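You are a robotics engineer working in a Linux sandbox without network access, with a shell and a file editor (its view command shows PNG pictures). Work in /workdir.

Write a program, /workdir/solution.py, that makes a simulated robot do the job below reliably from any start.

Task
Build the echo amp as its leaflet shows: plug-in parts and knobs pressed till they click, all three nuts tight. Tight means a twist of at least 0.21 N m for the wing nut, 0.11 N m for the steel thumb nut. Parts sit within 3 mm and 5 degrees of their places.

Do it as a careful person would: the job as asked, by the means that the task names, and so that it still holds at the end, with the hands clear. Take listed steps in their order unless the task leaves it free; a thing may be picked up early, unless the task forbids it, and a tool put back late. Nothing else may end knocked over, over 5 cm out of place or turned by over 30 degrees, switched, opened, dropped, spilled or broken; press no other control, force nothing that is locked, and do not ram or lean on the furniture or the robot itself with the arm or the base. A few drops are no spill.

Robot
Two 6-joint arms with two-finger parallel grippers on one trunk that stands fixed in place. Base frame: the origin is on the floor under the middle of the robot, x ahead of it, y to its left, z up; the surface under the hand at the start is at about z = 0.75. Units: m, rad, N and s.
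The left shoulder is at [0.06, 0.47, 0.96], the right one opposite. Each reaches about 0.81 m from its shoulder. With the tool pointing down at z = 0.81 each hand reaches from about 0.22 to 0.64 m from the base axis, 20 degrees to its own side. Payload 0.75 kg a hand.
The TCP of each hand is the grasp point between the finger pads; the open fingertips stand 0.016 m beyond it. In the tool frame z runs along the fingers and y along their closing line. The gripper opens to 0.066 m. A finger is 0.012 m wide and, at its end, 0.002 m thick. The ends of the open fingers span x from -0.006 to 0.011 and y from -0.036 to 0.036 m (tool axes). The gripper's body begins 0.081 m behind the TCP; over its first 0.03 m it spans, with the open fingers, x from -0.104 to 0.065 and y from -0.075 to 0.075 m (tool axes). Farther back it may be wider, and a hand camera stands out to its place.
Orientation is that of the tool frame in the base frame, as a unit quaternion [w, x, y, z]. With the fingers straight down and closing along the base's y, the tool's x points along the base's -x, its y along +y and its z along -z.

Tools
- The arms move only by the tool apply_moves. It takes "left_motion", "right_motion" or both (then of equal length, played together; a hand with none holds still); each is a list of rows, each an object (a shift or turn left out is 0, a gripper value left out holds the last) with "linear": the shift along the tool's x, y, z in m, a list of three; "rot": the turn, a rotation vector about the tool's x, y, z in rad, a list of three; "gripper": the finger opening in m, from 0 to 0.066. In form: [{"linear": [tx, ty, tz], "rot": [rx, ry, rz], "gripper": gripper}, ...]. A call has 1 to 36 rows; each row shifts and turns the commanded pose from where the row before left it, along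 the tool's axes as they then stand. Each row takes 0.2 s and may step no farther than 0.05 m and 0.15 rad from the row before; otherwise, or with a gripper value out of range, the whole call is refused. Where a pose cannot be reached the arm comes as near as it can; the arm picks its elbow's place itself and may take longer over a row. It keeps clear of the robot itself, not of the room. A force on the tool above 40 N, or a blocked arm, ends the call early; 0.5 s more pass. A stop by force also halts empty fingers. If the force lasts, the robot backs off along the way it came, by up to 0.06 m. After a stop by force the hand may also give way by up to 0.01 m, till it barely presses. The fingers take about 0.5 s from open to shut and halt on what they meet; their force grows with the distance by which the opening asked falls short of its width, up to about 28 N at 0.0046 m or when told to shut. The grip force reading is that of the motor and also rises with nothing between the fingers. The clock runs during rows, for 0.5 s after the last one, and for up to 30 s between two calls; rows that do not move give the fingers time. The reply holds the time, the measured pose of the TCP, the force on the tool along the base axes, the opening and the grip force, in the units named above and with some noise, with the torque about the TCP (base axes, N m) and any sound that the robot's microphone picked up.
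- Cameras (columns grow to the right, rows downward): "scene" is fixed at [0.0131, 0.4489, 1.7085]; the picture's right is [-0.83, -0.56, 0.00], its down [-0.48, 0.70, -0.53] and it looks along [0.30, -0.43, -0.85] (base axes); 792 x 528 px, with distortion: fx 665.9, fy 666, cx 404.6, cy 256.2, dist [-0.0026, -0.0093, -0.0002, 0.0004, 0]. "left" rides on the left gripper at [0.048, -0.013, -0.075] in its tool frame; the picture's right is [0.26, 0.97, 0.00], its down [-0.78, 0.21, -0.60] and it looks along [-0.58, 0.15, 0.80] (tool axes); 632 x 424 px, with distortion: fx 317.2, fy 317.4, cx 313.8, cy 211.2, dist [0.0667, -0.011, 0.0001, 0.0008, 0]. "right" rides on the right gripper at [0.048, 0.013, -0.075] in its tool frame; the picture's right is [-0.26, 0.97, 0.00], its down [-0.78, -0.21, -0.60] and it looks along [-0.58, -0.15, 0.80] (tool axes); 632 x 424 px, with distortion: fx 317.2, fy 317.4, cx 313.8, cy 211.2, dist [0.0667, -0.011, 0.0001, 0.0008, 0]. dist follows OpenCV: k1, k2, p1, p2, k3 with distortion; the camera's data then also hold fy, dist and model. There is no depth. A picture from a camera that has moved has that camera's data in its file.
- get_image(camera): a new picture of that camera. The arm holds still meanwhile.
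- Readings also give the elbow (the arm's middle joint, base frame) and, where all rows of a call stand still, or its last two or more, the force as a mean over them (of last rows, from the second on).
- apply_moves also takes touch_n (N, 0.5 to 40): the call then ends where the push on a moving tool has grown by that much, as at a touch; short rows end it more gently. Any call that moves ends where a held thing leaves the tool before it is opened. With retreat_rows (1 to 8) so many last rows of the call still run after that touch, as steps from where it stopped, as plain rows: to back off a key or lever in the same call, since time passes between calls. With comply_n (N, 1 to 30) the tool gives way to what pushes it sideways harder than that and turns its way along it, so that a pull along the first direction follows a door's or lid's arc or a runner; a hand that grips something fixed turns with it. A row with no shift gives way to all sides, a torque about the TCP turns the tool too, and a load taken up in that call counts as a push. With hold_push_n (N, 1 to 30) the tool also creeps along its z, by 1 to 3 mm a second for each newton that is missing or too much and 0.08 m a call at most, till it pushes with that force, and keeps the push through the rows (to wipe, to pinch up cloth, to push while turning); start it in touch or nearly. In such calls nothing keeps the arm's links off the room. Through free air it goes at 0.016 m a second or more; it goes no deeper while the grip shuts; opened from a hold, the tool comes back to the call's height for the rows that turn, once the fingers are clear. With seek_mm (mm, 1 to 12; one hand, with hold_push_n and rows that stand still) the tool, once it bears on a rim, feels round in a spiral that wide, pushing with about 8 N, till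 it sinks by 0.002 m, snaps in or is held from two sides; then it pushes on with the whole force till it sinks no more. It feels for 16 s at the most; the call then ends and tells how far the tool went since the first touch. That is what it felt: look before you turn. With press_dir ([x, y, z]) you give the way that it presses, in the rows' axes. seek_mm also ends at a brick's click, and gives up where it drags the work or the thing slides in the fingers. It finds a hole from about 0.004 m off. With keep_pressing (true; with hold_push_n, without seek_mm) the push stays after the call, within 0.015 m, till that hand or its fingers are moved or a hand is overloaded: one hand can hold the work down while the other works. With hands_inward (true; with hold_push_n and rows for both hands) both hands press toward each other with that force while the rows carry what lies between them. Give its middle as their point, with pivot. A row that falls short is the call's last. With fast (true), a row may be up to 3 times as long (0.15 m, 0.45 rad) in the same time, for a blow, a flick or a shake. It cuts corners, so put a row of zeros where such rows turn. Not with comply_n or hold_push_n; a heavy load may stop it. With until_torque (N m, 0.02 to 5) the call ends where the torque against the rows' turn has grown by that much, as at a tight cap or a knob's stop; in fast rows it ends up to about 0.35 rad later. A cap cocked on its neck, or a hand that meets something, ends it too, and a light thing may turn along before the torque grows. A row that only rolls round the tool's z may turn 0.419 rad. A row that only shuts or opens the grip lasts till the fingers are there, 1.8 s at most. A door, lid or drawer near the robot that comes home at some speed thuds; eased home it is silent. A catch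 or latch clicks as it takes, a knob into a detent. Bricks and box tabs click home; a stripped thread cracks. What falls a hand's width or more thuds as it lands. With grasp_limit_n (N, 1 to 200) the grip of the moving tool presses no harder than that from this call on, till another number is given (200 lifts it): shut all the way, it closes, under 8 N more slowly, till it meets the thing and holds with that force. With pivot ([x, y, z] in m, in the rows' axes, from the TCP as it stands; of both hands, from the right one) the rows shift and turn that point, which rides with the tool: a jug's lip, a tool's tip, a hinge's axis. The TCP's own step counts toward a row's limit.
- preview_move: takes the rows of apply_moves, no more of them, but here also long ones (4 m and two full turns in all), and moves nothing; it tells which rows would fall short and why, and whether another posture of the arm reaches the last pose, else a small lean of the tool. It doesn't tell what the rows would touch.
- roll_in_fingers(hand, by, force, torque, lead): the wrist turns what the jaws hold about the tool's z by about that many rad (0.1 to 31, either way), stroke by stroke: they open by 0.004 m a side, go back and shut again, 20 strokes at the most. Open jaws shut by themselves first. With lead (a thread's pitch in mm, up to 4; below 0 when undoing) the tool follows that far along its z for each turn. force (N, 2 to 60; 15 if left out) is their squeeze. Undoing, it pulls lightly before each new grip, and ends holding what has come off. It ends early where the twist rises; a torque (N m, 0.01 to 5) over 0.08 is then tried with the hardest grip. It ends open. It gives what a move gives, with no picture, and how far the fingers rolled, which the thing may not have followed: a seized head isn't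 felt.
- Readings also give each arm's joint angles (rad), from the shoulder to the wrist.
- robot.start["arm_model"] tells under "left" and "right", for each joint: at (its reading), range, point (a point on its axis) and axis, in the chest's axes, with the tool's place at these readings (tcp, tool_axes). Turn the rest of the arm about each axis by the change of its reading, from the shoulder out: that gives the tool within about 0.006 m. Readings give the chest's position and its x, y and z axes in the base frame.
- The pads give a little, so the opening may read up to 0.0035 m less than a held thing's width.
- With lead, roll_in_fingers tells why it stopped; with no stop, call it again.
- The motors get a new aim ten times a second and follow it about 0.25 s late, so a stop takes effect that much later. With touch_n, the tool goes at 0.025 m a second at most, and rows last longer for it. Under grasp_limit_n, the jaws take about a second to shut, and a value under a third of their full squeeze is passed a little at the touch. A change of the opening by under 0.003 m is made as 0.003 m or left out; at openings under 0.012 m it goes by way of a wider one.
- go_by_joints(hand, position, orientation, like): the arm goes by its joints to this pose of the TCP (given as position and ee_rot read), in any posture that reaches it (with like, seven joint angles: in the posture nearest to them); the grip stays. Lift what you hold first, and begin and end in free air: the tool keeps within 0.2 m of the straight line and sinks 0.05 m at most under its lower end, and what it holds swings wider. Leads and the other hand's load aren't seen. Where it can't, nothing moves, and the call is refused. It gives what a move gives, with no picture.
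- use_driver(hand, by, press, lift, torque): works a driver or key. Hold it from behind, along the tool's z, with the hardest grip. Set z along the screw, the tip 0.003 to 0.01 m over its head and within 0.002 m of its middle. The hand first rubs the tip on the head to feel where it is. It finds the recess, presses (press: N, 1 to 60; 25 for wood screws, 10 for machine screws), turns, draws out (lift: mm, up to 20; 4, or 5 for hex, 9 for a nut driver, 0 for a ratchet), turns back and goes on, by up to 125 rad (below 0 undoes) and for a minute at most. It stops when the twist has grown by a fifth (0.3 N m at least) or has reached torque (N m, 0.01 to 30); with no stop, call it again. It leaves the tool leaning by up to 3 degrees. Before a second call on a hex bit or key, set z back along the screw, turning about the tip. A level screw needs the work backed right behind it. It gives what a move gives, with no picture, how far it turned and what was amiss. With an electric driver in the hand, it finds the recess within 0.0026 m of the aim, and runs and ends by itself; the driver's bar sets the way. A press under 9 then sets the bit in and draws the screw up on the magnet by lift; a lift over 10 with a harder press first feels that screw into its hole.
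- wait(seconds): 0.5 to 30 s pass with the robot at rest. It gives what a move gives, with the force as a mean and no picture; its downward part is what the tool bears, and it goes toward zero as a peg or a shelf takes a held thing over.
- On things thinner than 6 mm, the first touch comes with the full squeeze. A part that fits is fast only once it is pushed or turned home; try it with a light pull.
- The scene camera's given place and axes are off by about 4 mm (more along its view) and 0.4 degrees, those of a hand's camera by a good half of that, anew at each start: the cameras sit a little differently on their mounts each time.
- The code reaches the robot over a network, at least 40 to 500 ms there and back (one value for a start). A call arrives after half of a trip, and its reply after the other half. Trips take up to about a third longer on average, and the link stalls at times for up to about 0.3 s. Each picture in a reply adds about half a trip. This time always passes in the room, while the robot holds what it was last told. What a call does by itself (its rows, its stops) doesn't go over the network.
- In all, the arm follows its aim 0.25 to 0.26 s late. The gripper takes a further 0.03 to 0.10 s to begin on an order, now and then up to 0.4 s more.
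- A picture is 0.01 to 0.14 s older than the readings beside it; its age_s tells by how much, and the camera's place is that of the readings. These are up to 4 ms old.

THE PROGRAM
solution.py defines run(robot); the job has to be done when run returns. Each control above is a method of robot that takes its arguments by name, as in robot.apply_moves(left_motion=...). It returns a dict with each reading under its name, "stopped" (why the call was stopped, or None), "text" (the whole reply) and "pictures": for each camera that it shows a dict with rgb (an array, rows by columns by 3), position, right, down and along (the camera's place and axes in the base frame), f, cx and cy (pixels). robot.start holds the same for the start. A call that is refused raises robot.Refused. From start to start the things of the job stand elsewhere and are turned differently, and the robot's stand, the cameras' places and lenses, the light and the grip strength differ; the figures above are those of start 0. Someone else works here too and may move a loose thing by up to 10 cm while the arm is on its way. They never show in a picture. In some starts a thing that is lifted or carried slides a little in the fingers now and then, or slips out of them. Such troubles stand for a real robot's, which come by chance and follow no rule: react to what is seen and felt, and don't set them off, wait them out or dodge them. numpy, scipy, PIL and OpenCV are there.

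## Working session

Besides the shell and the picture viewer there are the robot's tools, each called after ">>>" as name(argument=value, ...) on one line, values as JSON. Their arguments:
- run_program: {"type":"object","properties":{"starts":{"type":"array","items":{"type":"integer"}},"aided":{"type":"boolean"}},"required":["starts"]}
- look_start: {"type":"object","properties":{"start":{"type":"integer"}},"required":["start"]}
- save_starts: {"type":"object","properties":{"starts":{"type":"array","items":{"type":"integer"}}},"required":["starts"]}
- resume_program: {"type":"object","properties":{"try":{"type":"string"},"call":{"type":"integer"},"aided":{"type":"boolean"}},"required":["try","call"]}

Start 0 reads:
time: 0.0
left_position: [0.3378, 0.1021, 1.0367]
left_ee_rot: [-0.005, 0.002, 1.0, 0.007]
left_contact_force: [0.0, 0.4, 0.0]
left_torque: [-0.01, -0.03, 0.02]
left_finger_gap: 0.066
left_gripper_force: 0.1
left_joint angles: [0.923, 0.374, 0.0, 1.133, 0.0, 1.651, 0.92]
left_elbow: [0.16, 0.338, 1.2171]
right_position: [0.3674, -0.197, 1.013]
right_ee_rot: [-0.006, -0.002, 1.0, -0.005]
right_contact_force: [-0.1, -0.2, 0.3]
right_torque: [-0.02, 0.0, 0.04]
right_finger_gap: 0.066
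right_gripper_force: 0.0
right_joint angles: [0.726, 0.194, 0.0, 1.478, 0.0, 1.487, 0.721]
right_elbow: [0.1472, -0.3929, 1.2429]
chest position: [-0.0001, -0.0001, 0.96]
chest axes: [[1.0, -0.0002, 0.0], [0.0002, 1.0, 0.0], [0.0, 0.0, 1.0]]
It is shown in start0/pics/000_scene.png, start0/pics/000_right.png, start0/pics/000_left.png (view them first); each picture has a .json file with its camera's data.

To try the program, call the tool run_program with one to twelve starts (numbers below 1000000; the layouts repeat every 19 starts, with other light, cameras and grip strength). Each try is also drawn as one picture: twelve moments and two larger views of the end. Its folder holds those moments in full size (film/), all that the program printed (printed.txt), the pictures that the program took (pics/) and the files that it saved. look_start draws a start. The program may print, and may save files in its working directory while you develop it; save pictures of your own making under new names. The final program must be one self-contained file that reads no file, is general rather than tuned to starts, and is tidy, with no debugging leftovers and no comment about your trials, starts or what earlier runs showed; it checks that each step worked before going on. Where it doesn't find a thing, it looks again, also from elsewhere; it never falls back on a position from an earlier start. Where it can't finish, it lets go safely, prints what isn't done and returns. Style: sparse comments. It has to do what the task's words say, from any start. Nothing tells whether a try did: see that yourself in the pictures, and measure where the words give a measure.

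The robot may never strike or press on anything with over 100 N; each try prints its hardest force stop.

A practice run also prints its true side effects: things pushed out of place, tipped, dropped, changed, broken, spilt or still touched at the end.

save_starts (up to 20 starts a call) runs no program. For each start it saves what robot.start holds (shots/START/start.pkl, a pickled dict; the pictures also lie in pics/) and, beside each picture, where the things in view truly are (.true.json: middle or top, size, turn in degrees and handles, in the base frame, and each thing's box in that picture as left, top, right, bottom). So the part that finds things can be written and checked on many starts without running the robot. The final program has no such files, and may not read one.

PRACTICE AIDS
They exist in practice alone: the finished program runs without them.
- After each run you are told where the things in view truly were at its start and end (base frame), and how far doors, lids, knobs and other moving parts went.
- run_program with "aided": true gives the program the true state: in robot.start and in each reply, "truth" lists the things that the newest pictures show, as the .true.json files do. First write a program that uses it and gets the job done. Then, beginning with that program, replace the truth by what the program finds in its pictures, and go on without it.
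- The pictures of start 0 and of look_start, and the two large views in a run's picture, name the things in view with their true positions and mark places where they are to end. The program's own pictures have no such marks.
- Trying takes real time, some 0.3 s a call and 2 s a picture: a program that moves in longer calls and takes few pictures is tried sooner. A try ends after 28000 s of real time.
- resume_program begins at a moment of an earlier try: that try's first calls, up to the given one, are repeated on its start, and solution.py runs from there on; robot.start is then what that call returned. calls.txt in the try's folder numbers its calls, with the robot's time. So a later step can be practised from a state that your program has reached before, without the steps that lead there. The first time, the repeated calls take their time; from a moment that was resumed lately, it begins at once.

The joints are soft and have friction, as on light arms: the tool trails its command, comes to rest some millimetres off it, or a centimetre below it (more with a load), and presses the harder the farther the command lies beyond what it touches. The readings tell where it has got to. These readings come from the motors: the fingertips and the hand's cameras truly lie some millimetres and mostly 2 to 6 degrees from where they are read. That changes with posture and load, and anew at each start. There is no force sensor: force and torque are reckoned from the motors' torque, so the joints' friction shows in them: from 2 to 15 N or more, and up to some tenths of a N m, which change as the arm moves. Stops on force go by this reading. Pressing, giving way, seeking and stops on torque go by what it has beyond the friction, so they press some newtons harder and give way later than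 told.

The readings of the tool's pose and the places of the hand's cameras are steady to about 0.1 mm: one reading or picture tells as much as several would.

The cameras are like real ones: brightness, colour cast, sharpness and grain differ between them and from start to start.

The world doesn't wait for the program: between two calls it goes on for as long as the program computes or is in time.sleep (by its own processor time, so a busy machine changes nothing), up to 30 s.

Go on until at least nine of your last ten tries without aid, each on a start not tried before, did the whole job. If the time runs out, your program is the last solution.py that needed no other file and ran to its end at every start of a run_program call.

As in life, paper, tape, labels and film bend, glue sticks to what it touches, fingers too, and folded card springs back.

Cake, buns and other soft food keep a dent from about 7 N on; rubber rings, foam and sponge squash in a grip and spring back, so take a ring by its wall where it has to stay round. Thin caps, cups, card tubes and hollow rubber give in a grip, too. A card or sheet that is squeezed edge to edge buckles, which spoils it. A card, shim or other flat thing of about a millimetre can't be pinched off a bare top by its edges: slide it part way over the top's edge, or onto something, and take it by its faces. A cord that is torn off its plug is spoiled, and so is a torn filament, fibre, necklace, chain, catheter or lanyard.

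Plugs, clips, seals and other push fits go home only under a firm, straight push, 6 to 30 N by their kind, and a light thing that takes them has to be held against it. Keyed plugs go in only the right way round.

```bash
cd /workdir; ls -laR . | head -50; cat start0/pics/*.json; nproc; free -g; python3 -V; python3 -c "import cv2,scipy,numpy;print(cv2.__version__,scipy.__version__,numpy.__version__)"
```

```text
.:
total 16
drwxr-xr-x  4 agent agent 4096 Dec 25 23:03 .
drwxr-xr-x 22 root  root  4096 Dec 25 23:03 ..
drwxr-xr-x  2 agent agent 4096 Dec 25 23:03 pics
drwxr-xr-x  3 agent agent 4096 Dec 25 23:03 start0

./pics:
total 8
drwxr-xr-x 2 agent agent 4096 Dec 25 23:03 .
drwxr-xr-x 4 agent agent 4096 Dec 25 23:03 ..

./start0:
total 12
drwxr-xr-x 3 agent agent 4096 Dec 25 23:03 .
drwxr-xr-x 4 agent agent 4096 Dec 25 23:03 ..
drwxr-xr-x 2 agent agent 4096 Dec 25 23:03 pics

./start0/pics:
total 1336
drwxr-xr-x 2 agent agent   4096 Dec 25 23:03 .
drwxr-xr-x 3 agent agent   4096 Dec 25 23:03 ..
-rw-r--r-- 1 agent agent    272 Jan  1  1970 000_left.json
-rw-r--r-- 1 agent agent 393897 Jan  1  1970 000_left.png
-rw-r--r-- 1 agent agent    272 Jan  1  1970 000_right.json
-rw-r--r-- 1 agent agent 407601 Jan  1  1970 000_right.png
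-rw-r--r-- 1 agent agent    276 Jan  1  1970 000_scene.json
-rw-r--r-- 1 agent agent 540293 Jan  1  1970 000_scene.png
{"position": [0.291, 0.089, 1.1126], "right": [-0.2523, 0.9676, 0.0159], "down": [0.7817, 0.1941, 0.5927], "along": [0.5704, 0.162, -0.8052], "f": 317.2, "cx": 313.8, "cy": 211.2, "fy": 317.4, "dist": [0.0667, -0.011, 0.0001, 0.0008, 0], "model": "radial", "age_s": 0.024}{"position": [0.3206, -0.1841, 1.0887], "right": [0.2531, 0.9673, -0.013], "down": [0.783, -0.197, 0.59], "along": [0.5682, -0.1595, -0.8073], "f": 317.2, "cx": 313.8, "cy": 211.2, "fy": 317.4, "dist": [0.0667, -0.011, 0.0001, 0.0008, 0], "model": "radial", "age_s": 0.03}{"position": [0.0131, 0.4489, 1.7085], "right": [-0.8257, -0.5641, 0.0], "down": [-0.4796, 0.702, -0.5265], "along": [0.297, -0.4348, -0.8501], "f": 665.9, "cx": 404.6, "cy": 256.2, "fy": 666.0, "dist": [-0.0026, -0.0093, -0.0002, 0.0004, 0], "model": "radial", "age_s": 0.11}2
               total        used        free      shared  buff/cache   available
Mem:               3           0           3           0           0           3
Swap:              0           0           0
Python 3.13.15
4.12.0 1.16.1 2.3.5
```

View /workdir/start0/pics/000_scene.png

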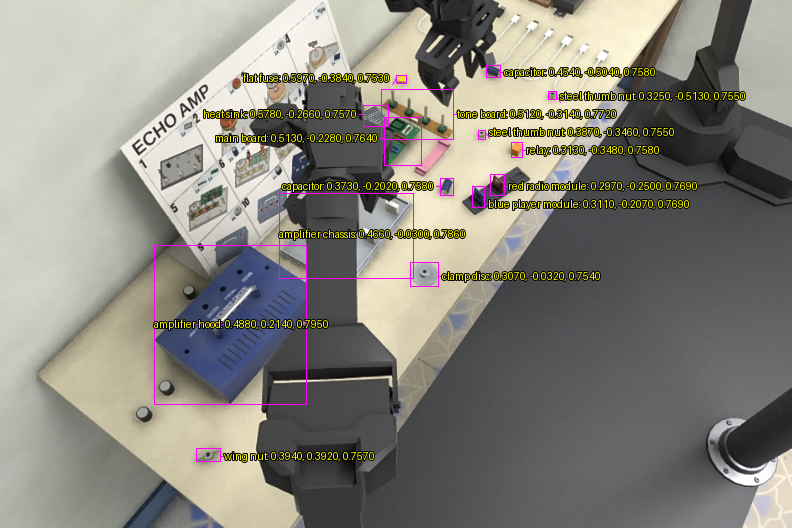

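View /workdir/start0/pics/000_right.png

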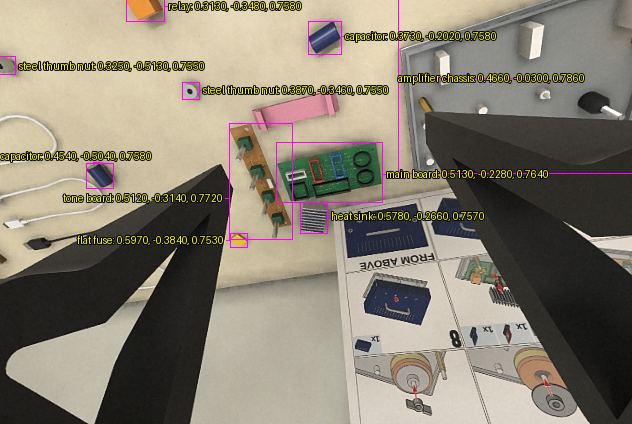

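View /workdir/start0/pics/000_left.png

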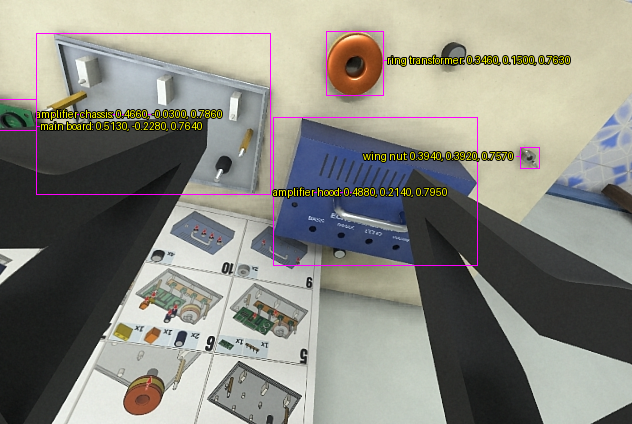

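>>> save_starts(starts=[0,1,2,3,4,5,6,7,8,9,10,11,12,13,14,15,16,17,18])

```text
shots/0: start.pkl, pics/000_scene.true.json, pics/000_right.true.json, pics/000_left.true.json
shots/1: start.pkl, pics/000_scene.true.json, pics/000_right.true.json, pics/000_left.true.json
shots/2: start.pkl, pics/000_scene.true.json, pics/000_right.true.json, pics/000_left.true.json
shots/3: start.pkl, pics/000_scene.true.json, pics/000_right.true.json, pics/000_left.true.json
shots/4: start.pkl, pics/000_scene.true.json, pics/000_right.true.json, pics/000_left.true.json
shots/5: start.pkl, pics/000_scene.true.json, pics/000_right.true.json, pics/000_left.true.json
shots/6: start.pkl, pics/000_scene.true.json, pics/000_right.true.json, pics/000_left.true.json
shots/7: start.pkl, pics/000_scene.true.json, pics/000_right.true.json, pics/000_left.true.json
shots/8: start.pkl, pics/000_scene.true.json, pics/000_right.true.json, pics/000_left.true.json
shots/9: start.pkl, pics/000_scene.true.json, pics/000_right.true.json, pics/000_left.true.json
shots/10: start.pkl, pics/000_scene.true.json, pics/000_right.true.json, pics/000_left.true.json
shots/11: start.pkl, pics/000_scene.true.json, pics/000_right.true.json, pics/000_left.true.json
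shots/12: start.pkl, pics/000_scene.true.json, pics/000_right.true.json, pics/000_left.true.json
shots/13: start.pkl, pics/000_scene.true.json, pics/000_right.true.json, pics/000_left.true.json
shots/14: start.pkl, pics/000_scene.true.json, pics/000_right.true.json, pics/000_left.true.json
shots/15: start.pkl, pics/000_scene.true.json, pics/000_right.true.json, pics/000_left.true.json
shots/16: start.pkl, pics/000_scene.true.json, pics/000_right.true.json, pics/000_left.true.json
shots/17: start.pkl, pics/000_scene.true.json, pics/000_right.true.json, pics/000_left.true.json
shots/18: start.pkl, pics/000_scene.true.json, pics/000_right.true.json, pics/000_left.true.json
```

```bash
cd /workdir; ls shots/0 shots/0/pics; python3 -c "
import json,pickle
for c in ['scene','left','right']:
    d=json.load(open(f'shots/0/pics/000_{c}.true.json'))
    print(c,type(d))
    for x in (d if isinstance(d,list) else d.items()): print(x)
s=pickle.load(open('shots/0/start.pkl','rb'))
for k,v in s.items():
    if k!='pictures': print(k,repr(v)[:1800])
print({k:list(v.keys()) for k,v in s['pictures'].items()})
"
```

```text
shots/0:
pics
start.pkl

shots/0/pics:
000_left.json
000_left.png
000_left.true.json
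000_right.json
000_right.png
000_right.true.json
000_scene.json
000_scene.png
000_scene.true.json
scene <class 'dict'>
('time_s', 0.0)
('things', [{'name': 'amplifier chassis', 'centre': [0.466, -0.03, 0.786], 'size': [0.207, 0.139, 0.072], 'yaw': -88.0, 'tilt': 0, 'foot_top_z': [0.75, 0.822], 'box': [279, 193, 413, 278]}, {'name': 'ring transformer', 'centre': [0.346, 0.15, 0.763], 'size': [0.056, 0.056, 0.026], 'yaw': -51.0, 'tilt': 0, 'foot_top_z': [0.75, 0.776]}, {'name': 'clamp disc', 'centre': [0.307, -0.032, 0.754], 'size': [0.046, 0.046, 0.009], 'yaw': -39.0, 'tilt': 0, 'foot_top_z': [0.75, 0.759], 'box': [410, 262, 438, 286]}, {'name': 'main board', 'centre': [0.513, -0.228, 0.764], 'size': [0.116, 0.056, 0.007], 'yaw': -90.0, 'tilt': 0, 'foot_top_z': [0.761, 0.768], 'box': [384, 117, 421, 165]}, {'name': 'tone board', 'centre': [0.512, -0.314, 0.772], 'size': [0.152, 0.026, 0.045], 'yaw': 0.0, 'tilt': 0, 'foot_top_z': [0.75, 0.795], 'box': [381, 89, 453, 139]}, {'name': 'amplifier hood', 'centre': [0.488, 0.214, 0.795], 'size': [0.205, 0.137, 0.091], 'yaw': 89.0, 'tilt': 0, 'foot_top_z': [0.75, 0.841], 'handles': [[0.482, 0.214, 0.834]], 'box': [154, 245, 306, 404]}, {'name': 'wing nut', 'centre': [0.394, 0.392, 0.757], 'size': [0.032, 0.013, 0.013], 'yaw': -120.0, 'tilt': 0, 'foot_top_z': [0.75, 0.763], 'box': [196, 448, 220, 461]}, {'name': 'capacitor', 'centre': [0.454, -0.504, 0.758], 'size': [0.016, 0.016, 0.026], 'yaw': 93.0, 'tilt': 90, 'foot_top_z': [0.75, 0.766], 'box': [486, 65, 500, 77]}, {'name': 'capacitor', 'centre': [0.373, -0.202, 0.758], 'size': [0.016, 0.016, 0.026], 'yaw': 28.0, 'tilt': 90, 'foot_top_z': [0.75, 0.766], 'box': [440, 178, 453, 195]}, {'name': 'heat sink', 'centre': [0.578, -0.266, 0.757], 'size': [0.04, 0.014, 0.032], 'yaw': -21.0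, 'tilt': 90, 'foot_top_z': [0.75, 0.764], 'box': [363, 105, 388, 126]}, {'name': 'relay', 'centre': [0.313, -0.348, 0.758], 'size': [0.015, 0.019, 0.017], 'yaw': 6.0, 'tilt': 0, 'foot_top_z': [0.75, 0.767], 'box': [511, 142, 522, 157]}, {'name': 'blue player module', 'centre': [0.311, -0.207, 0.769], 'size': [0.007, 0.026, 0.031], 'yaw': -108.0, 'tilt': 0, 'foot_top_z': [0.754, 0.785], 'box': [472, 186, 484, 207]}, {'name': 'red radio module', 'centre': [0.297, -0.25, 0.769], 'size': [0.007, 0.026, 0.031], 'yaw': -108.0, 'tilt': 0, 'foot_top_z': [0.754, 0.785], 'box': [490, 174, 504, 195]}, {'name': 'flat fuse', 'centre': [0.597, -0.384, 0.753], 'size': [0.019, 0.005, 0.017], 'yaw': 28.0, 'tilt': 90, 'foot_top_z': [0.75, 0.755], 'box': [396, 75, 406, 83]}, {'name': 'steel thumb nut', 'centre': [0.325, -0.513, 0.755], 'size': [0.014, 0.014, 0.01], 'yaw': -107.0, 'tilt': 0, 'foot_top_z': [0.75, 0.76], 'box': [548, 91, 556, 99]}, {'name': 'steel thumb nut', 'centre': [0.387, -0.346, 0.755], 'size': [0.014, 0.014, 0.01], 'yaw': -18.0, 'tilt': 0, 'foot_top_z': [0.75, 0.76], 'box': [478, 130, 485, 139]}])
left <class 'dict'>
('time_s', 0.0)
('things', [{'name': 'amplifier chassis', 'centre': [0.466, -0.03, 0.786], 'size': [0.207, 0.139, 0.072], 'yaw': -88.0, 'tilt': 0, 'foot_top_z': [0.75, 0.822], 'box': [36, 33, 270, 194]}, {'name': 'ring transformer', 'centre': [0.346, 0.15, 0.763], 'size': [0.056, 0.056, 0.026], 'yaw': -51.0, 'tilt': 0, 'foot_top_z': [0.75, 0.776], 'box': [326, 31, 383, 95]}, {'name': 'clamp disc', 'centre': [0.307, -0.032, 0.754], 'size': [0.046, 0.046, 0.009], 'yaw': -39.0, 'tilt': 0, 'foot_top_z': [0.75, 0.759]}, {'name': 'main board', 'centre': [0.513, -0.228, 0.764], 'size': [0.116, 0.056, 0.007], 'yaw': -90.0, 'tilt': 0, 'foot_top_z': [0.761, 0.768],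 'box': [-17, 99, 36, 130]}, {'name': 'tone board', 'centre': [0.512, -0.314, 0.772], 'size': [0.152, 0.026, 0.045], 'yaw': 0.0, 'tilt': 0, 'foot_top_z': [0.75, 0.795]}, {'name': 'amplifier hood', 'centre': [0.488, 0.214, 0.795], 'size': [0.205, 0.137, 0.091], 'yaw': 89.0, 'tilt': 0, 'foot_top_z': [0.75, 0.841], 'handles': [[0.482, 0.214, 0.834]], 'box': [273, 117, 477, 265]}, {'name': 'wing nut', 'centre': [0.394, 0.392, 0.757], 'size': [0.032, 0.013, 0.013], 'yaw': -120.0, 'tilt': 0, 'foot_top_z': [0.75, 0.763], 'box': [520, 147, 539, 168]}, {'name': 'capacitor', 'centre': [0.454, -0.504, 0.758], 'size': [0.016, 0.016, 0.026], 'yaw': 93.0, 'tilt': 90, 'foot_top_z': [0.75, 0.766]}, {'name': 'capacitor', 'centre': [0.373, -0.202, 0.758], 'size': [0.016, 0.016, 0.026], 'yaw': 28.0, 'tilt': 90, 'foot_top_z': [0.75, 0.766]}, {'name': 'heat sink', 'centre': [0.578, -0.266, 0.757], 'size': [0.04, 0.014, 0.032], 'yaw': -21.0, 'tilt': 90, 'foot_top_z': [0.75, 0.764]}, {'name': 'relay', 'centre': [0.313, -0.348, 0.758], 'size': [0.015, 0.019, 0.017], 'yaw': 6.0, 'tilt': 0, 'foot_top_z': [0.75, 0.767]}, {'name': 'blue player module', 'centre': [0.311, -0.207, 0.769], 'size': [0.007, 0.026, 0.031], 'yaw': -108.0, 'tilt': 0, 'foot_top_z': [0.754, 0.785]}, {'name': 'red radio module', 'centre': [0.297, -0.25, 0.769], 'size': [0.007, 0.026, 0.031], 'yaw': -108.0, 'tilt': 0, 'foot_top_z': [0.754, 0.785]}, {'name': 'flat fuse', 'centre': [0.597, -0.384, 0.753], 'size': [0.019, 0.005, 0.017], 'yaw': 28.0, 'tilt': 90, 'foot_top_z': [0.75, 0.755]}, {'name': 'steel thumb nut', 'centre': [0.325, -0.513, 0.755], 'size': [0.014, 0.014, 0.01], 'yaw': -107.0, 'tilt': 0, 'foot_top_z': [0.75, 0.76]}, {'name': 'steel thumb nut', 'centre': [0.387, -0.346, 0.755], 'size': [0.014, 0.014, 0.01], 'yaw':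 -18.0, 'tilt': 0, 'foot_top_z': [0.75, 0.76]}])
right <class 'dict'>
('time_s', 0.0)
('things', [{'name': 'amplifier chassis', 'centre': [0.466, -0.03, 0.786], 'size': [0.207, 0.139, 0.072], 'yaw': -88.0, 'tilt': 0, 'foot_top_z': [0.75, 0.822], 'box': [398, -13, 651, 173]}, {'name': 'ring transformer', 'centre': [0.346, 0.15, 0.763], 'size': [0.056, 0.056, 0.026], 'yaw': -51.0, 'tilt': 0, 'foot_top_z': [0.75, 0.776]}, {'name': 'clamp disc', 'centre': [0.307, -0.032, 0.754], 'size': [0.046, 0.046, 0.009], 'yaw': -39.0, 'tilt': 0, 'foot_top_z': [0.75, 0.759]}, {'name': 'main board', 'centre': [0.513, -0.228, 0.764], 'size': [0.116, 0.056, 0.007], 'yaw': -90.0, 'tilt': 0, 'foot_top_z': [0.761, 0.768], 'box': [276, 142, 382, 202]}, {'name': 'tone board', 'centre': [0.512, -0.314, 0.772], 'size': [0.152, 0.026, 0.045], 'yaw': 0.0, 'tilt': 0, 'foot_top_z': [0.75, 0.795], 'box': [229, 123, 292, 239]}, {'name': 'amplifier hood', 'centre': [0.488, 0.214, 0.795], 'size': [0.205, 0.137, 0.091], 'yaw': 89.0, 'tilt': 0, 'foot_top_z': [0.75, 0.841], 'handles': [[0.482, 0.214, 0.834]]}, {'name': 'wing nut', 'centre': [0.394, 0.392, 0.757], 'size': [0.032, 0.013, 0.013], 'yaw': -120.0, 'tilt': 0, 'foot_top_z': [0.75, 0.763]}, {'name': 'capacitor', 'centre': [0.454, -0.504, 0.758], 'size': [0.016, 0.016, 0.026], 'yaw': 93.0, 'tilt': 90, 'foot_top_z': [0.75, 0.766], 'box': [86, 163, 113, 188]}, {'name': 'capacitor', 'centre': [0.373, -0.202, 0.758], 'size': [0.016, 0.016, 0.026], 'yaw': 28.0, 'tilt': 90, 'foot_top_z': [0.75, 0.766], 'box': [308, 21, 341, 54]}, {'name': 'heat sink', 'centre': [0.578, -0.266, 0.757], 'size': [0.04, 0.014, 0.032], 'yaw': -21.0, 'tilt': 90, 'foot_top_z': [0.75, 0.764], 'box': [300, 202, 327, 233]}, {'name': 'relay', 'centre': [0.313, -0.348, 0.758], 'size':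 [0.015, 0.019, 0.017], 'yaw': 6.0, 'tilt': 0, 'foot_top_z': [0.75, 0.767], 'box': [126, -7, 164, 21]}, {'name': 'blue player module', 'centre': [0.311, -0.207, 0.769], 'size': [0.007, 0.026, 0.031], 'yaw': -108.0, 'tilt': 0, 'foot_top_z': [0.754, 0.785]}, {'name': 'red radio module', 'centre': [0.297, -0.25, 0.769], 'size': [0.007, 0.026, 0.031], 'yaw': -108.0, 'tilt': 0, 'foot_top_z': [0.754, 0.785]}, {'name': 'flat fuse', 'centre': [0.597, -0.384, 0.753], 'size': [0.019, 0.005, 0.017], 'yaw': 28.0, 'tilt': 90, 'foot_top_z': [0.75, 0.755], 'box': [230, 233, 247, 247]}, {'name': 'steel thumb nut', 'centre': [0.325, -0.513, 0.755], 'size': [0.014, 0.014, 0.01], 'yaw': -107.0, 'tilt': 0, 'foot_top_z': [0.75, 0.76], 'box': [-10, 56, 15, 74]}, {'name': 'steel thumb nut', 'centre': [0.387, -0.346, 0.755], 'size': [0.014, 0.014, 0.01], 'yaw': -18.0, 'tilt': 0, 'foot_top_z': [0.75, 0.76], 'box': [182, 82, 199, 99]}])
stopped None
text 'time: 0.0\nleft_position: [0.3378, 0.1021, 1.0367]\nleft_ee_rot: [-0.005, 0.002, 1.0, 0.007]\nleft_contact_force: [0.0, 0.4, 0.0]\nleft_torque: [-0.01, -0.03, 0.02]\nleft_finger_gap: 0.066\nleft_gripper_force: 0.1\nleft_joint angles: [0.923, 0.374, 0.0, 1.133, 0.0, 1.651, 0.92]\nleft_elbow: [0.16, 0.338, 1.2171]\nright_position: [0.3674, -0.197, 1.013]\nright_ee_rot: [-0.006, -0.002, 1.0, -0.005]\nright_contact_force: [-0.1, -0.2, 0.3]\nright_torque: [-0.02, 0.0, 0.04]\nright_finger_gap: 0.066\nright_gripper_force: 0.0\nright_joint angles: [0.726, 0.194, 0.0, 1.478, 0.0, 1.487, 0.721]\nright_elbow: [0.1472, -0.3929, 1.2429]\nchest position: [-0.0001, -0.0001, 0.96]\nchest axes: [[1.0, -0.0002, 0.0], [0.0002, 1.0, 0.0], [0.0, 0.0, 1.0]]'
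time 0.0
left_position [0.3378, 0.1021, 1.0367]
left_ee_rot [-0.005, 0.002, 1.0, 0.007]
left_contact_force [0.0, 0.4, 0.0]
left_torque [-0.01, -0.03, 0.02]
left_finger_gap 0.066
left_gripper_force 0.1
left_joint angles [0.923, 0.374, 0.0, 1.133, 0.0, 1.651, 0.92]
left_elbow [0.16, 0.338, 1.2171]
right_position [0.3674, -0.197, 1.013]
right_ee_rot [-0.006, -0.002, 1.0, -0.005]
right_contact_force [-0.1, -0.2, 0.3]
right_torque [-0.02, 0.0, 0.04]
right_finger_gap 0.066
right_gripper_force 0.0
right_joint angles [0.726, 0.194, 0.0, 1.478, 0.0, 1.487, 0.721]
right_elbow [0.1472, -0.3929, 1.2429]
chest position [-0.0001, -0.0001, 0.96]
chest axes [[1.0, -0.0002, 0.0], [0.0002, 1.0, 0.0], [0.0, 0.0, 1.0]]
arm_model {'left': {'at': [0.92415, 0.3742, 0.0, 1.13324, 0.00017, 1.65161, 0.92049], 'range': [[-3.05433, 3.05433], [-1.81514, 1.22173], [0.0, 0.0], [0.03491, 3.10669], [-3.05433, 3.05433], [-1.8326, 2.19911], [-3.05433, 3.05433]], 'point': [[0.06, 0.47, -0.0481], [0.06, 0.47, 0.0], [0.06, 0.47, 0.0], [0.1595, 0.3383, 0.2575], [0.2797, 0.179, 0.2702], [0.3399, 0.0993, 0.2765], [0.3388, 0.1008, 0.1718]], 'axis': [[0.0, 0.0, -1.0], [0.7981, 0.6026, 0.0], [0.0, 0.0, 0.0], [0.7981, 0.6026, 0.0], [-0.6013, 0.7965, -0.0634], [0.7981, 0.6025, -0.0002], [0.0106, -0.0137, 0.9999]], 'slides': [False, False, False, False, False, False, False], 'tcp': [0.3378, 0.1021, 0.0768], 'tool_axes': [[-0.9999, 0.0028, 0.0098], [0.003, 0.9999, 0.0136], [-0.0098, 0.0137, -0.9999]]}, 'right': {'at': [0.72588, 0.19356, 0.0, 1.47829, 0.00035, 1.48685, 0.72169], 'range': [[-3.05433, 3.05433], [-1.81514, 1.22173], [0.0, 0.0], [0.03491, 3.10669], [-3.05433, 3.05433], [-1.8326, 2.19911], [-3.05433, 3.05433]], 'point': [[0.06, -0.47, -0.048], [0.06, -0.47, 0.0], [0.06, -0.47, 0.0], [0.1468, -0.3929, 0.283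], [0.2957, -0.2608, 0.2628], [0.3701, -0.1948, 0.2527], [0.3687, -0.1959, 0.148]], 'axis': [[0.0, 0.0, 1.0], [-0.6638, 0.7479, 0.0], [0.0, 0.0, 0.0], [-0.6638, 0.7479, 0.0], [0.7441, 0.6604, -0.1008], [-0.6638, 0.7479, 0.0004], [-0.013, -0.011, -0.9999]], 'slides': [False, False, False, False, False, False, False], 'tcp': [0.3676, -0.197, 0.053], 'tool_axes': [[-0.9999, -0.0034, 0.0123], [-0.0035, 0.9999, -0.011], [-0.0122, -0.011, -0.9999]]}}
{'scene': ['position', 'right', 'down', 'along', 'f', 'cx', 'cy', 'fy', 'dist', 'model', 'age_s', 'rgb'], 'right': ['position', 'right', 'down', 'along', 'f', 'cx', 'cy', 'fy', 'dist', 'model', 'age_s', 'rgb'], 'left': ['position', 'right', 'down', 'along', 'f', 'cx', 'cy', 'fy', 'dist', 'model', 'age_s', 'rgb']}
```

```bash
cd /workdir; python3 -c "
import cv2,numpy as np
ims=[cv2.imread(f'shots/{i}/pics/000_scene.png') for i in range(1,7)]
cv2.imwrite('/tmp/a.png',np.vstack([np.hstack(ims[i:i+2]) for i in (0,2,4)]))
"
```

```text
(no output)
```

View /tmp/a.png

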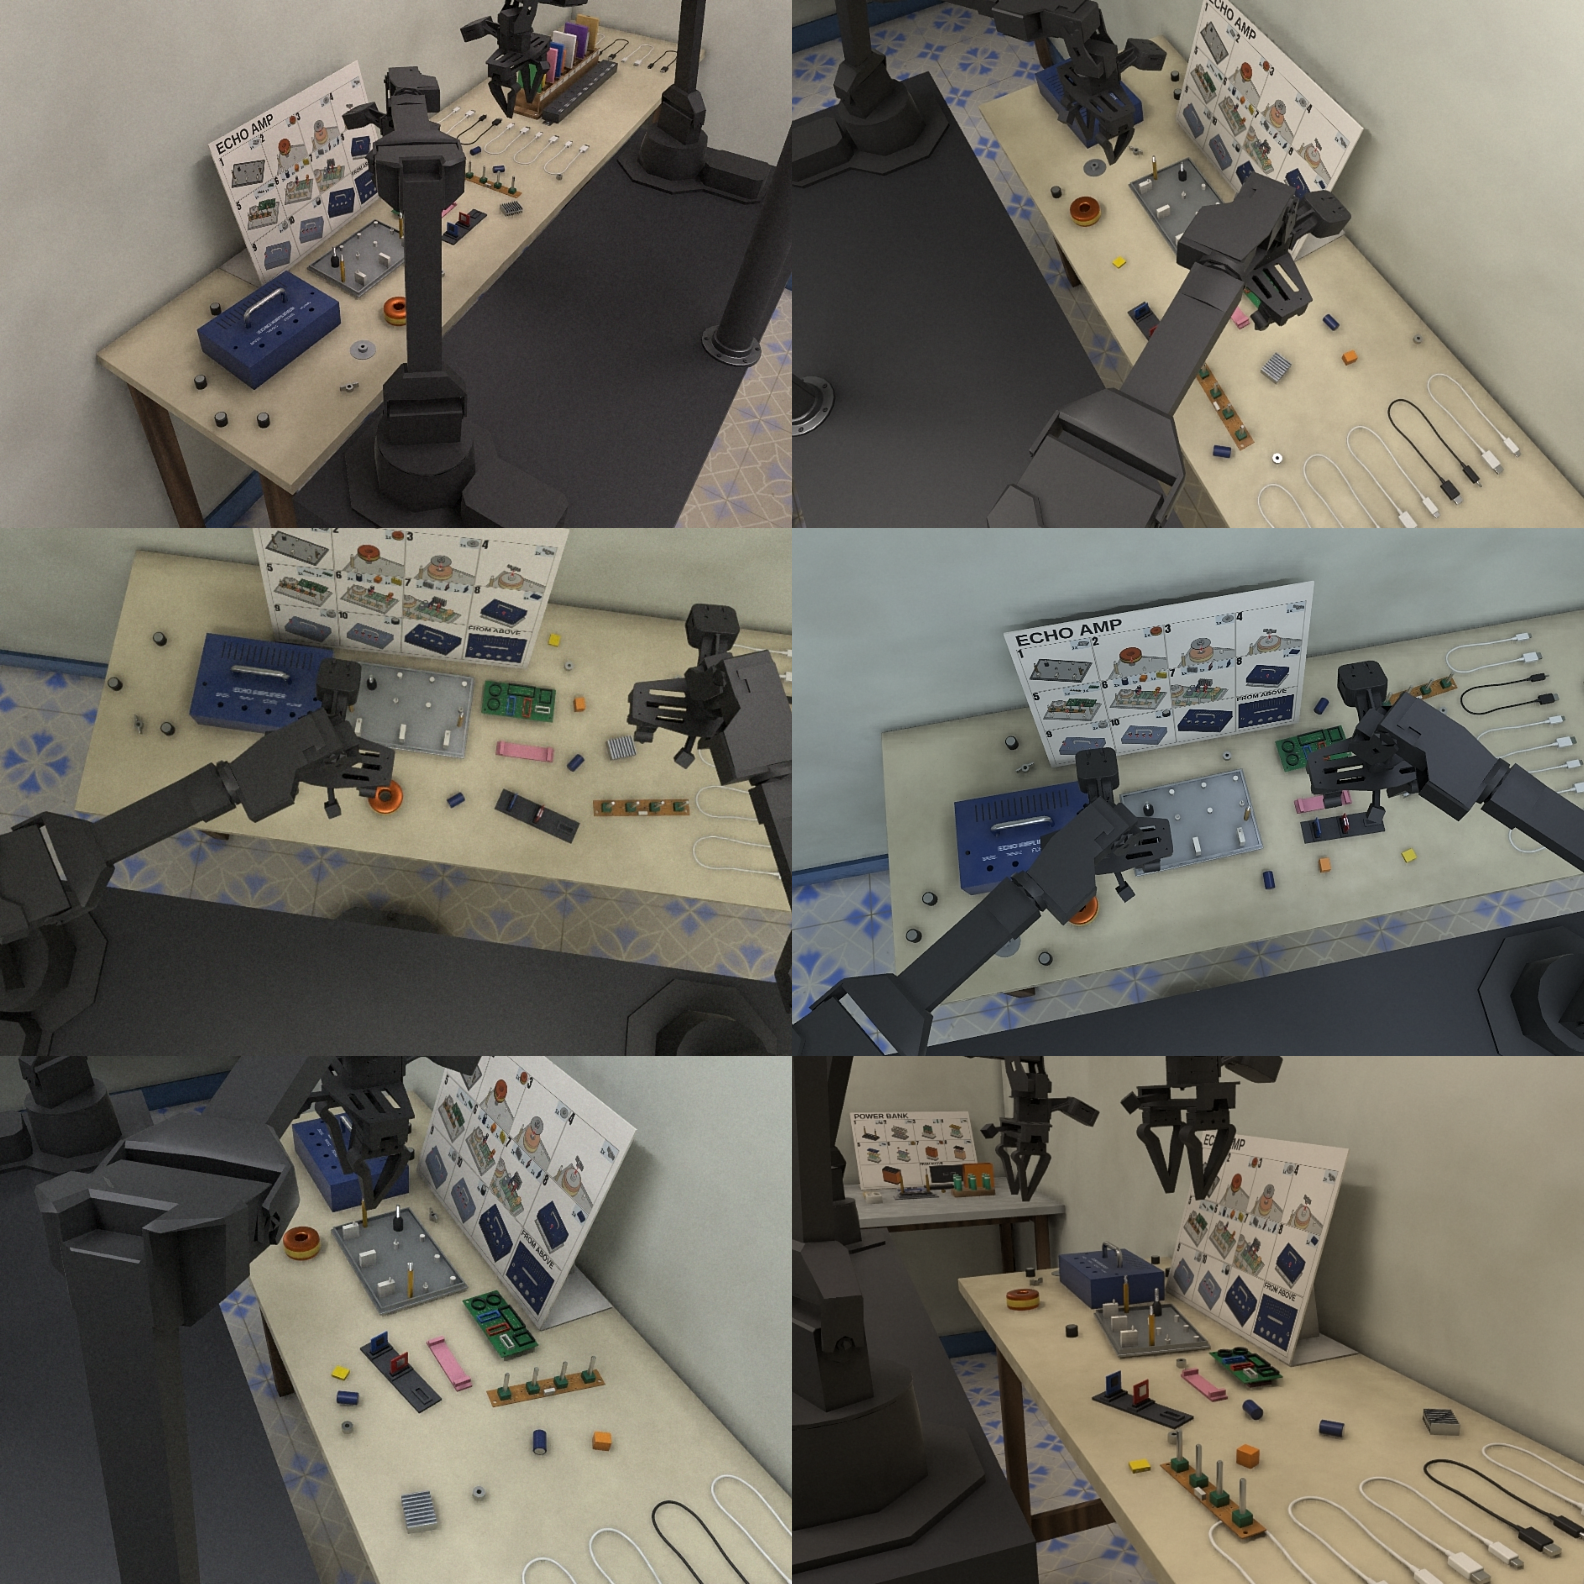

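```bash
cd /workdir; python3 -c "
import json,pickle,collections
T=collections.defaultdict(list)
for i in range(19):
    seen=set()
    for c in ['scene','left','right']:
        d=json.load(open(f'shots/{i}/pics/000_{c}.true.json'))
        for x in d['things']:
            k=(x['name'],tuple(x['centre']))
            if k in seen: continue
            seen.add(k)
            T[x['name']].append((i,x))
for n,l in T.items():
    print(n,len(l),set(tuple(x['size']) for i,x in l),set(x['tilt'] for i,x in l),set(x['centre'][2] for i,x in l))
    print('   ',' '.join(f\"{i}:({x['centre'][0]*1000:.0f},{x['centre'][1]*1000:.0f},{x['yaw']:.0f})\" for i,x in l))
for i in range(19):
    s=pickle.load(open(f'shots/{i}/start.pkl','rb'))
    print(i,s['left_position'],s['right_position'],s['chest position'],s['pictures']['scene']['position'],s['pictures']['scene']['f'],s['pictures']['left']['f'],s['pictures']['left']['rgb'].shape, s['arm_model']['left']['point'][1])
"
```

```text
amplifier chassis 19 {(0.207, 0.139, 0.072)} {0} {0.786}
    0:(466,-30,-88) 1:(470,70,-94) 2:(477,76,-91) 3:(527,0,-90) 4:(442,-30,-88) 5:(453,72,-90) 6:(504,-16,-99) 7:(518,74,-97) 8:(463,60,-88) 9:(478,45,-87) 10:(447,32,-80) 11:(466,-17,-84) 12:(516,53,-91) 13:(432,-29,-178) 14:(418,112,174) 15:(424,-52,87) 16:(439,-87,91) 17:(454,-15,-101) 18:(451,135,-104)
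ring transformer 19 {(0.056, 0.056, 0.026)} {0} {0.763}
    0:(346,150,-51) 1:(318,172,83) 2:(308,159,76) 3:(377,13,-146) 4:(339,162,-15) 5:(330,153,-103) 6:(360,205,-21) 7:(369,96,37) 8:(308,195,-32) 9:(336,190,-171) 10:(311,87,99) 11:(306,-95,-137) 12:(356,69,174) 13:(302,287,158) 14:(398,256,147) 15:(334,144,13) 16:(313,-43,-111) 17:(310,21,6) 18:(399,530,4)
clamp disc 19 {(0.046, 0.046, 0.009)} {0} {0.754}
    0:(307,-32,-39) 1:(320,277,170) 2:(375,258,-113) 3:(354,256,36) 4:(310,283,98) 5:(351,319,-145) 6:(489,401,-152) 7:(351,293,-75) 8:(302,328,-61) 9:(312,301,-58) 10:(590,309,168) 11:(594,312,58) 12:(376,474,-57) 13:(628,172,178) 14:(379,435,-127) 15:(297,-76,-146) 16:(317,175,-107) 17:(469,393,159) 18:(311,122,-167)
main board 19 {(0.116, 0.056, 0.007)} {0} {0.764}
    0:(513,-228,-90) 1:(489,-134,-92) 2:(491,-127,-86) 3:(563,-178,-90) 4:(524,-254,-86) 5:(525,-117,-91) 6:(556,-227,-94) 7:(547,-133,-84) 8:(489,-137,-89) 9:(532,-214,-89) 10:(501,-203,-92) 11:(497,-230,-99) 12:(547,-132,-85) 13:(505,-315,-85) 14:(573,-77,-85) 15:(504,-266,-92) 16:(516,-280,-80) 17:(497,-221,-103) 18:(513,-78,-90)
tone board 19 {(0.152, 0.026, 0.045)} {0, 1, 2, 4, 8} {0.772, 0.775, 0.783, 0.777, 0.779}
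    0:(512,-314,0) 1:(402,-305,-1) 2:(326,-288,88) 3:(418,-391,99) 4:(591,-453,98) 5:(529,-234,170) 6:(369,-483,94) 7:(403,-304,-64) 8:(610,-268,113) 9:(432,-158,87) 10:(580,-314,-7) 11:(369,-499,-81) 12:(665,-269,-2) 13:(433,-162,156) 14:(578,-334,173) 15:(366,-479,90) 16:(349,-402,-89) 17:(363,-296,171) 18:(322,-24,92)
amplifier hood 19 {(0.205, 0.137, 0.091)} {0} {0.795}
    0:(488,214,89) 1:(470,344,-95) 2:(445,420,94) 3:(524,230,-90) 4:(459,225,-91) 5:(473,327,-90) 6:(533,239,-91) 7:(499,351,-105) 8:(483,332,-90) 9:(478,319,-86) 10:(440,267,-87) 11:(467,222,-94) 12:(495,331,-89) 13:(473,177,-90) 14:(530,376,-93) 15:(460,178,-86) 16:(465,140,-86) 17:(461,237,-86) 18:(473,377,-90)
wing nut 19 {(0.032, 0.013, 0.013)} {0} {0.757}
    0:(394,392,-120) 1:(282,361,53) 2:(465,250,121) 3:(440,427,-153) 4:(584,219,106) 5:(549,142,84) 6:(416,334,25) 7:(366,515,-127) 8:(376,361,13) 9:(361,79,25) 10:(303,178,-149) 11:(291,156,104) 12:(612,434,-24) 13:(291,129,-148) 14:(327,318,43) 15:(432,346,133) 16:(623,191,-170) 17:(632,268,142) 18:(309,371,116)
capacitor 38 {(0.016, 0.016, 0.026)} {90} {0.758}
    0:(454,-504,93) 0:(373,-202,28) 1:(503,-407,-17) 1:(415,-365,134) 2:(559,-266,-174) 2:(285,-352,50) 3:(388,-97,-142) 3:(475,-279,-126) 4:(323,-131,48) 4:(598,-287,45) 5:(290,-153,-123) 5:(474,-306,-31) 6:(552,-429,-139) 6:(498,-348,-6) 7:(571,-406,-89) 7:(553,-286,56) 8:(325,-363,49) 8:(378,-299,-107) 9:(278,-278,40) 9:(383,-327,-173) 10:(543,-363,-84) 10:(628,-433,117) 11:(316,-248,11) 11:(554,-395,-13) 12:(347,-143,160) 12:(579,-320,-24) 13:(604,-393,72) 13:(355,-443,174) 14:(495,-197,-7) 14:(334,-40,-130) 15:(518,-440,-159) 15:(391,-204,-141) 16:(278,-155,-47) 16:(285,-360,-61) 17:(425,-478,-10) 17:(616,-305,-45) 18:(379,-348,-107) 18:(442,-207,-147)
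heat sink 19 {(0.04, 0.014, 0.032)} {90} {0.757}
    0:(578,-266,-21) 1:(313,-241,54) 2:(432,-284,-163) 3:(510,-350,110) 4:(437,-390,-167) 5:(306,-330,77) 6:(677,-468,-121) 7:(666,-349,-10) 8:(395,-380,96) 9:(472,-312,-172) 10:(462,-331,156) 11:(285,-189,-131) 12:(663,-360,155) 13:(545,-432,9) 14:(583,-200,21) 15:(314,-541,81) 16:(422,-425,12) 17:(347,-400,133) 18:(322,-214,-76)
relay 19 {(0.015, 0.019, 0.017)} {0} {0.758}
    0:(313,-348,6) 1:(590,-277,67) 2:(544,-333,80) 3:(572,-277,102) 4:(329,-223,87) 5:(542,-334,-122) 6:(435,-444,-157) 7:(608,-360,32) 8:(485,-244,-154) 9:(641,-319,-98) 10:(325,-398,126) 11:(298,-337,45) 12:(325,-69,-118) 13:(291,-165,-107) 14:(561,103,-9) 15:(593,-434,101) 16:(560,-393,52) 17:(569,-284,109) 18:(519,-239,-68)
blue player module 19 {(0.007, 0.026, 0.031)} {0} {0.769}
    0:(311,-207,-108) 1:(367,-86,-91) 2:(295,-86,-86) 3:(395,-185,-107) 4:(388,-224,-92) 5:(357,-93,-78) 6:(366,-234,-64) 7:(393,-135,-86) 8:(342,-133,-101) 9:(367,-81,-89) 10:(357,-150,-76) 11:(377,-171,-89) 12:(424,-102,-92) 13:(286,-259,-71) 14:(418,-43,-87) 15:(362,-264,-104) 16:(363,-257,-102) 17:(312,-104,-108) 18:(376,-44,-95)
red radio module 19 {(0.007, 0.026, 0.031)} {0} {0.769}
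    0:(297,-250,-108) 1:(366,-131,-91) 2:(299,-131,-86) 3:(382,-228,-107) 4:(386,-269,-92) 5:(367,-137,-78) 6:(386,-274,-64) 7:(396,-180,-86) 8:(333,-177,-101) 9:(368,-126,-89) 10:(368,-193,-76) 11:(377,-216,-89) 12:(422,-147,-92) 13:(301,-302,-71) 14:(420,-88,-87) 15:(352,-308,-104) 16:(353,-301,-102) 17:(299,-146,-108) 18:(372,-89,-95)
flat fuse 18 {(0.019, 0.005, 0.017)} {90} {0.753}
    0:(597,-384,28) 1:(620,-206,120) 2:(311,31,-166) 3:(681,-226,171) 4:(319,-360,-77) 5:(297,-107,132) 6:(330,-404,-6) 7:(695,-258,141) 8:(529,-257,-120) 9:(315,-218,115) 10:(285,-66,-26) 11:(429,-148,180) 12:(481,-229,91) 13:(306,-400,68) 15:(474,-403,-59) 16:(608,-304,13) 17:(342,-516,71) 18:(466,-136,-116)
steel thumb nut 37 {(0.014, 0.014, 0.01)} {0, 5} {0.755}
    0:(325,-513,-107) 0:(387,-346,-18) 1:(284,-419,71) 1:(318,31,78) 2:(350,-403,-132) 2:(662,-366,173) 3:(638,-433,168) 3:(637,-254,65) 4:(540,-111,-130) 4:(549,-488,160) 5:(377,-336,119) 5:(274,-193,27) 6:(488,-171,86) 6:(386,-369,-94) 7:(446,-94,135) 7:(664,-196,-121) 8:(407,-76,117) 8:(526,-326,55) 9:(477,-229,175) 9:(463,-145,84) 10:(404,-341,81) 10:(273,-243,-88) 11:(557,-313,-174) 11:(349,-449,-140) 12:(557,-262,127) 12:(482,-382,-57) 13:(488,-551,-117) 14:(557,50,179) 14:(442,-338,119) 15:(442,-455,-155) 15:(278,-387,114) 16:(363,-570,-10) 16:(512,-515,-55) 17:(596,-357,-53) 17:(533,-363,-48) 18:(649,-211,-175) 18:(583,-166,-27)
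amplifier knob 2 {(0.019, 0.019, 0.016)} {0} {0.758}
    13:(463,336,54) 14:(398,541,1)
0 [0.3378, 0.1021, 1.0367] [0.3674, -0.197, 1.013] [-0.0001, -0.0001, 0.96] [0.0131 0.4489 1.7085] 665.9 317.2 (424, 632, 3) [0.06, 0.47, 0.0]
1 [0.3248, 0.1378, 0.9998] [0.2625, -0.1195, 1.0707] [0.0001, -0.0001, 0.9598] [-0.2624  0.9593  1.6678] 728.2 317.2 (424, 632, 3) [0.06, 0.47, 0.0]
2 [0.3428, 0.081, 1.0081] [0.3632, -0.2766, 1.0339] [-0.0001, -0.0, 0.9601] [ 0.1146 -0.5608  1.6996] 622.1 317.2 (424, 632, 3) [0.06, 0.47, 0.0]
3 [0.345, 0.0695, 0.9915] [0.445, -0.3349, 1.0432] [0.0001, -0.0001, 0.9601] [ 0.1631 -0.0447  1.8902] 728.2 317.2 (424, 632, 3) [0.06, 0.47, 0.0]
4 [0.3393, 0.0937, 0.9697] [0.3519, -0.2246, 1.0418] [-0.0001, 0.0001, 0.9601] [0.1068 0.0298 1.8855] 728.2 317.2 (424, 632, 3) [0.06, 0.47, 0.0]
5 [0.3317, 0.1205, 1.0329] [0.33, -0.1247, 1.0567] [-0.0, -0.0, 0.9598] [ 0.1382 -0.6691  1.4522] 702.4 317.2 (424, 632, 3) [0.06, 0.47, 0.0]
6 [0.3423, 0.0807, 0.9699] [0.423, -0.3239, 1.0268] [0.0, 0.0, 0.9601] [ 0.0822 -1.0127  1.1243] 728.2 317.2 (424, 632, 3) [0.06, 0.47, 0.0]
7 [0.2771, 0.0813, 1.086] [0.3259, -0.1343, 1.0074] [0.0, -0.0, 0.9601] [0.1093 0.8462 1.4187] 545.7 317.2 (424, 632, 3) [0.06, 0.47, 0.0]
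8 [0.3838, 0.1605, 0.9701] [0.3595, -0.2127, 1.0655] [-0.0, 0.0001, 0.9601] [-0.0763 -0.5545  1.994 ] 728.2 317.2 (424, 632, 3) [0.06, 0.47, 0.0]
9 [0.3309, 0.1234, 1.0443] [0.314, -0.1619, 1.0454] [0.0001, 0.0001, 0.96] [0.0766 0.833  1.4027] 688.4 317.2 (424, 632, 3) [0.06, 0.47, 0.0]
10 [0.3307, 0.1236, 1.0055] [0.3088, -0.1717, 1.0824] [0.0001, 0.0001, 0.9601] [ 0.117  -0.0189  1.8989] 728.2 317.2 (424, 632, 3) [0.06, 0.47, 0.0]
11 [0.3513, 0.0209, 1.0088] [0.3926, -0.3488, 1.019] [0.0, 0.0, 0.9598] [0.0689 0.8513 1.1381] 728.2 317.2 (424, 632, 3) [0.06, 0.47, 0.0]
12 [0.3905, 0.1436, 0.9697] [0.3078, -0.1737, 1.0637] [-0.0001, 0.0, 0.96] [0.1471 0.1849 1.8612] 728.2 317.2 (424, 632, 3) [0.06, 0.47, 0.0]
13 [0.282, 0.0606, 1.0581] [0.3485, -0.2293, 1.0227] [-0.0001, -0.0001, 0.9599] [ 0.0663 -0.1282  1.8493] 720.4 317.2 (424, 632, 3) [0.06, 0.47, 0.0]
14 [0.3049, 0.1791, 1.0753] [0.3408, -0.0885, 1.0432] [0.0, 0.0001, 0.9599] [0.1471 0.2972 1.9092] 650.8 317.2 (424, 632, 3) [0.06, 0.47, 0.0]
15 [0.3518, 0.0005, 0.9698] [0.3405, -0.2421, 1.0693] [0.0002, -0.0002, 0.96] [-0.1116 -0.7156  1.9649] 728.2 317.2 (424, 632, 3) [0.06, 0.47, 0.0]
16 [0.2871, -0.0171, 0.97] [0.3875, -0.3896, 1.0769] [-0.0, 0.0001, 0.9601] [-0.0771  0.718   1.9127] 728.2 317.2 (424, 632, 3) [0.06, 0.47, 0.0]
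17 [0.3366, 0.1063, 1.0414] [0.3326, -0.2527, 1.0666] [-0.0002, -0.0002, 0.9601] [0.1175 0.0552 1.8639] 646.0 317.2 (424, 632, 3) [0.06, 0.47, 0.0]
18 [0.3637, 0.2047, 1.0286] [0.3469, -0.059, 0.9689] [-0.0001, 0.0, 0.96] [-0.0275  0.9436  1.0953] 728.2 317.2 (424, 632, 3) [0.06, 0.47, 0.0]
```

```bash
mkdir -p /workdir/dev && cd /workdir && cat > solution.py <<'EOF'
import numpy as np, time, os, sys
from scipy.spatial.transform import Rotation as Ro
def q2R(q): return Ro.from_quat([q[1],q[2],q[3],q[0]]).as_matrix()
DOWN=np.array([[-1,0,0],[0,1,0],[0,0,-1.]])
def run(robot):
    print(os.getcwd(), [m for m in dir(robot) if not m.startswith('_')])
    st={'r':robot.start}
    def pose(h): return np.array(st['r'][h+'_position']), q2R(st['r'][h+'_ee_rot'])
    def go(h,p,R,g=None):
        p0,R0=pose(h)
        rv=Ro.from_matrix(R0.T@R).as_rotvec(); d=np.array(p)-p0
        n=int(max(1,np.ceil(np.linalg.norm(d)/0.03),np.ceil(np.linalg.norm(rv)/0.12)))
        rows=[];Rc=R0
        for i in range(n):
            row={'linear':list(Rc.T@d/n),'rot':list(rv/n)}
            if g is not None: row['gripper']=g
            rows.append(row); Rc=Rc@Ro.from_rotvec(rv/n).as_matrix()
        t=time.time()
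        r=robot.apply_moves(**{h+'_motion':rows}); st['r']=r
        p1,R1=pose(h)
        print(h,'err',np.round((p1-p)*1000,1),np.round(np.degrees(Ro.from_matrix(R1@R.T).as_rotvec()),2),r['stopped'],list(r['pictures']),r['time'],r[h+'_contact_force'])
        return r
    Ry=lambda a: Ro.from_euler('y',a,degrees=True).as_matrix()
    Rz=lambda a: Ro.from_euler('z',a,degrees=True).as_matrix()
    r=go('right',[0.35,-0.35,1.0],DOWN); print(r['text'])
    R=Rz(-10)@Ry(-35)@DOWN
    for y,z,x in [(0.1,0.93,0.54),(0.0,0.93,0.54),(-0.1,0.93,0.54),(-0.1,0.86,0.52),(0.0,0.86,0.52),(0.1,0.86,0.52)]:
        r=go('left',[x,y,z],R)
        r=robot.get_image(camera='left')
    print(r['text'], r.keys())
    go('left',[0.35,0.2,1.0],DOWN)
EOF
```

```text
(no output)
```

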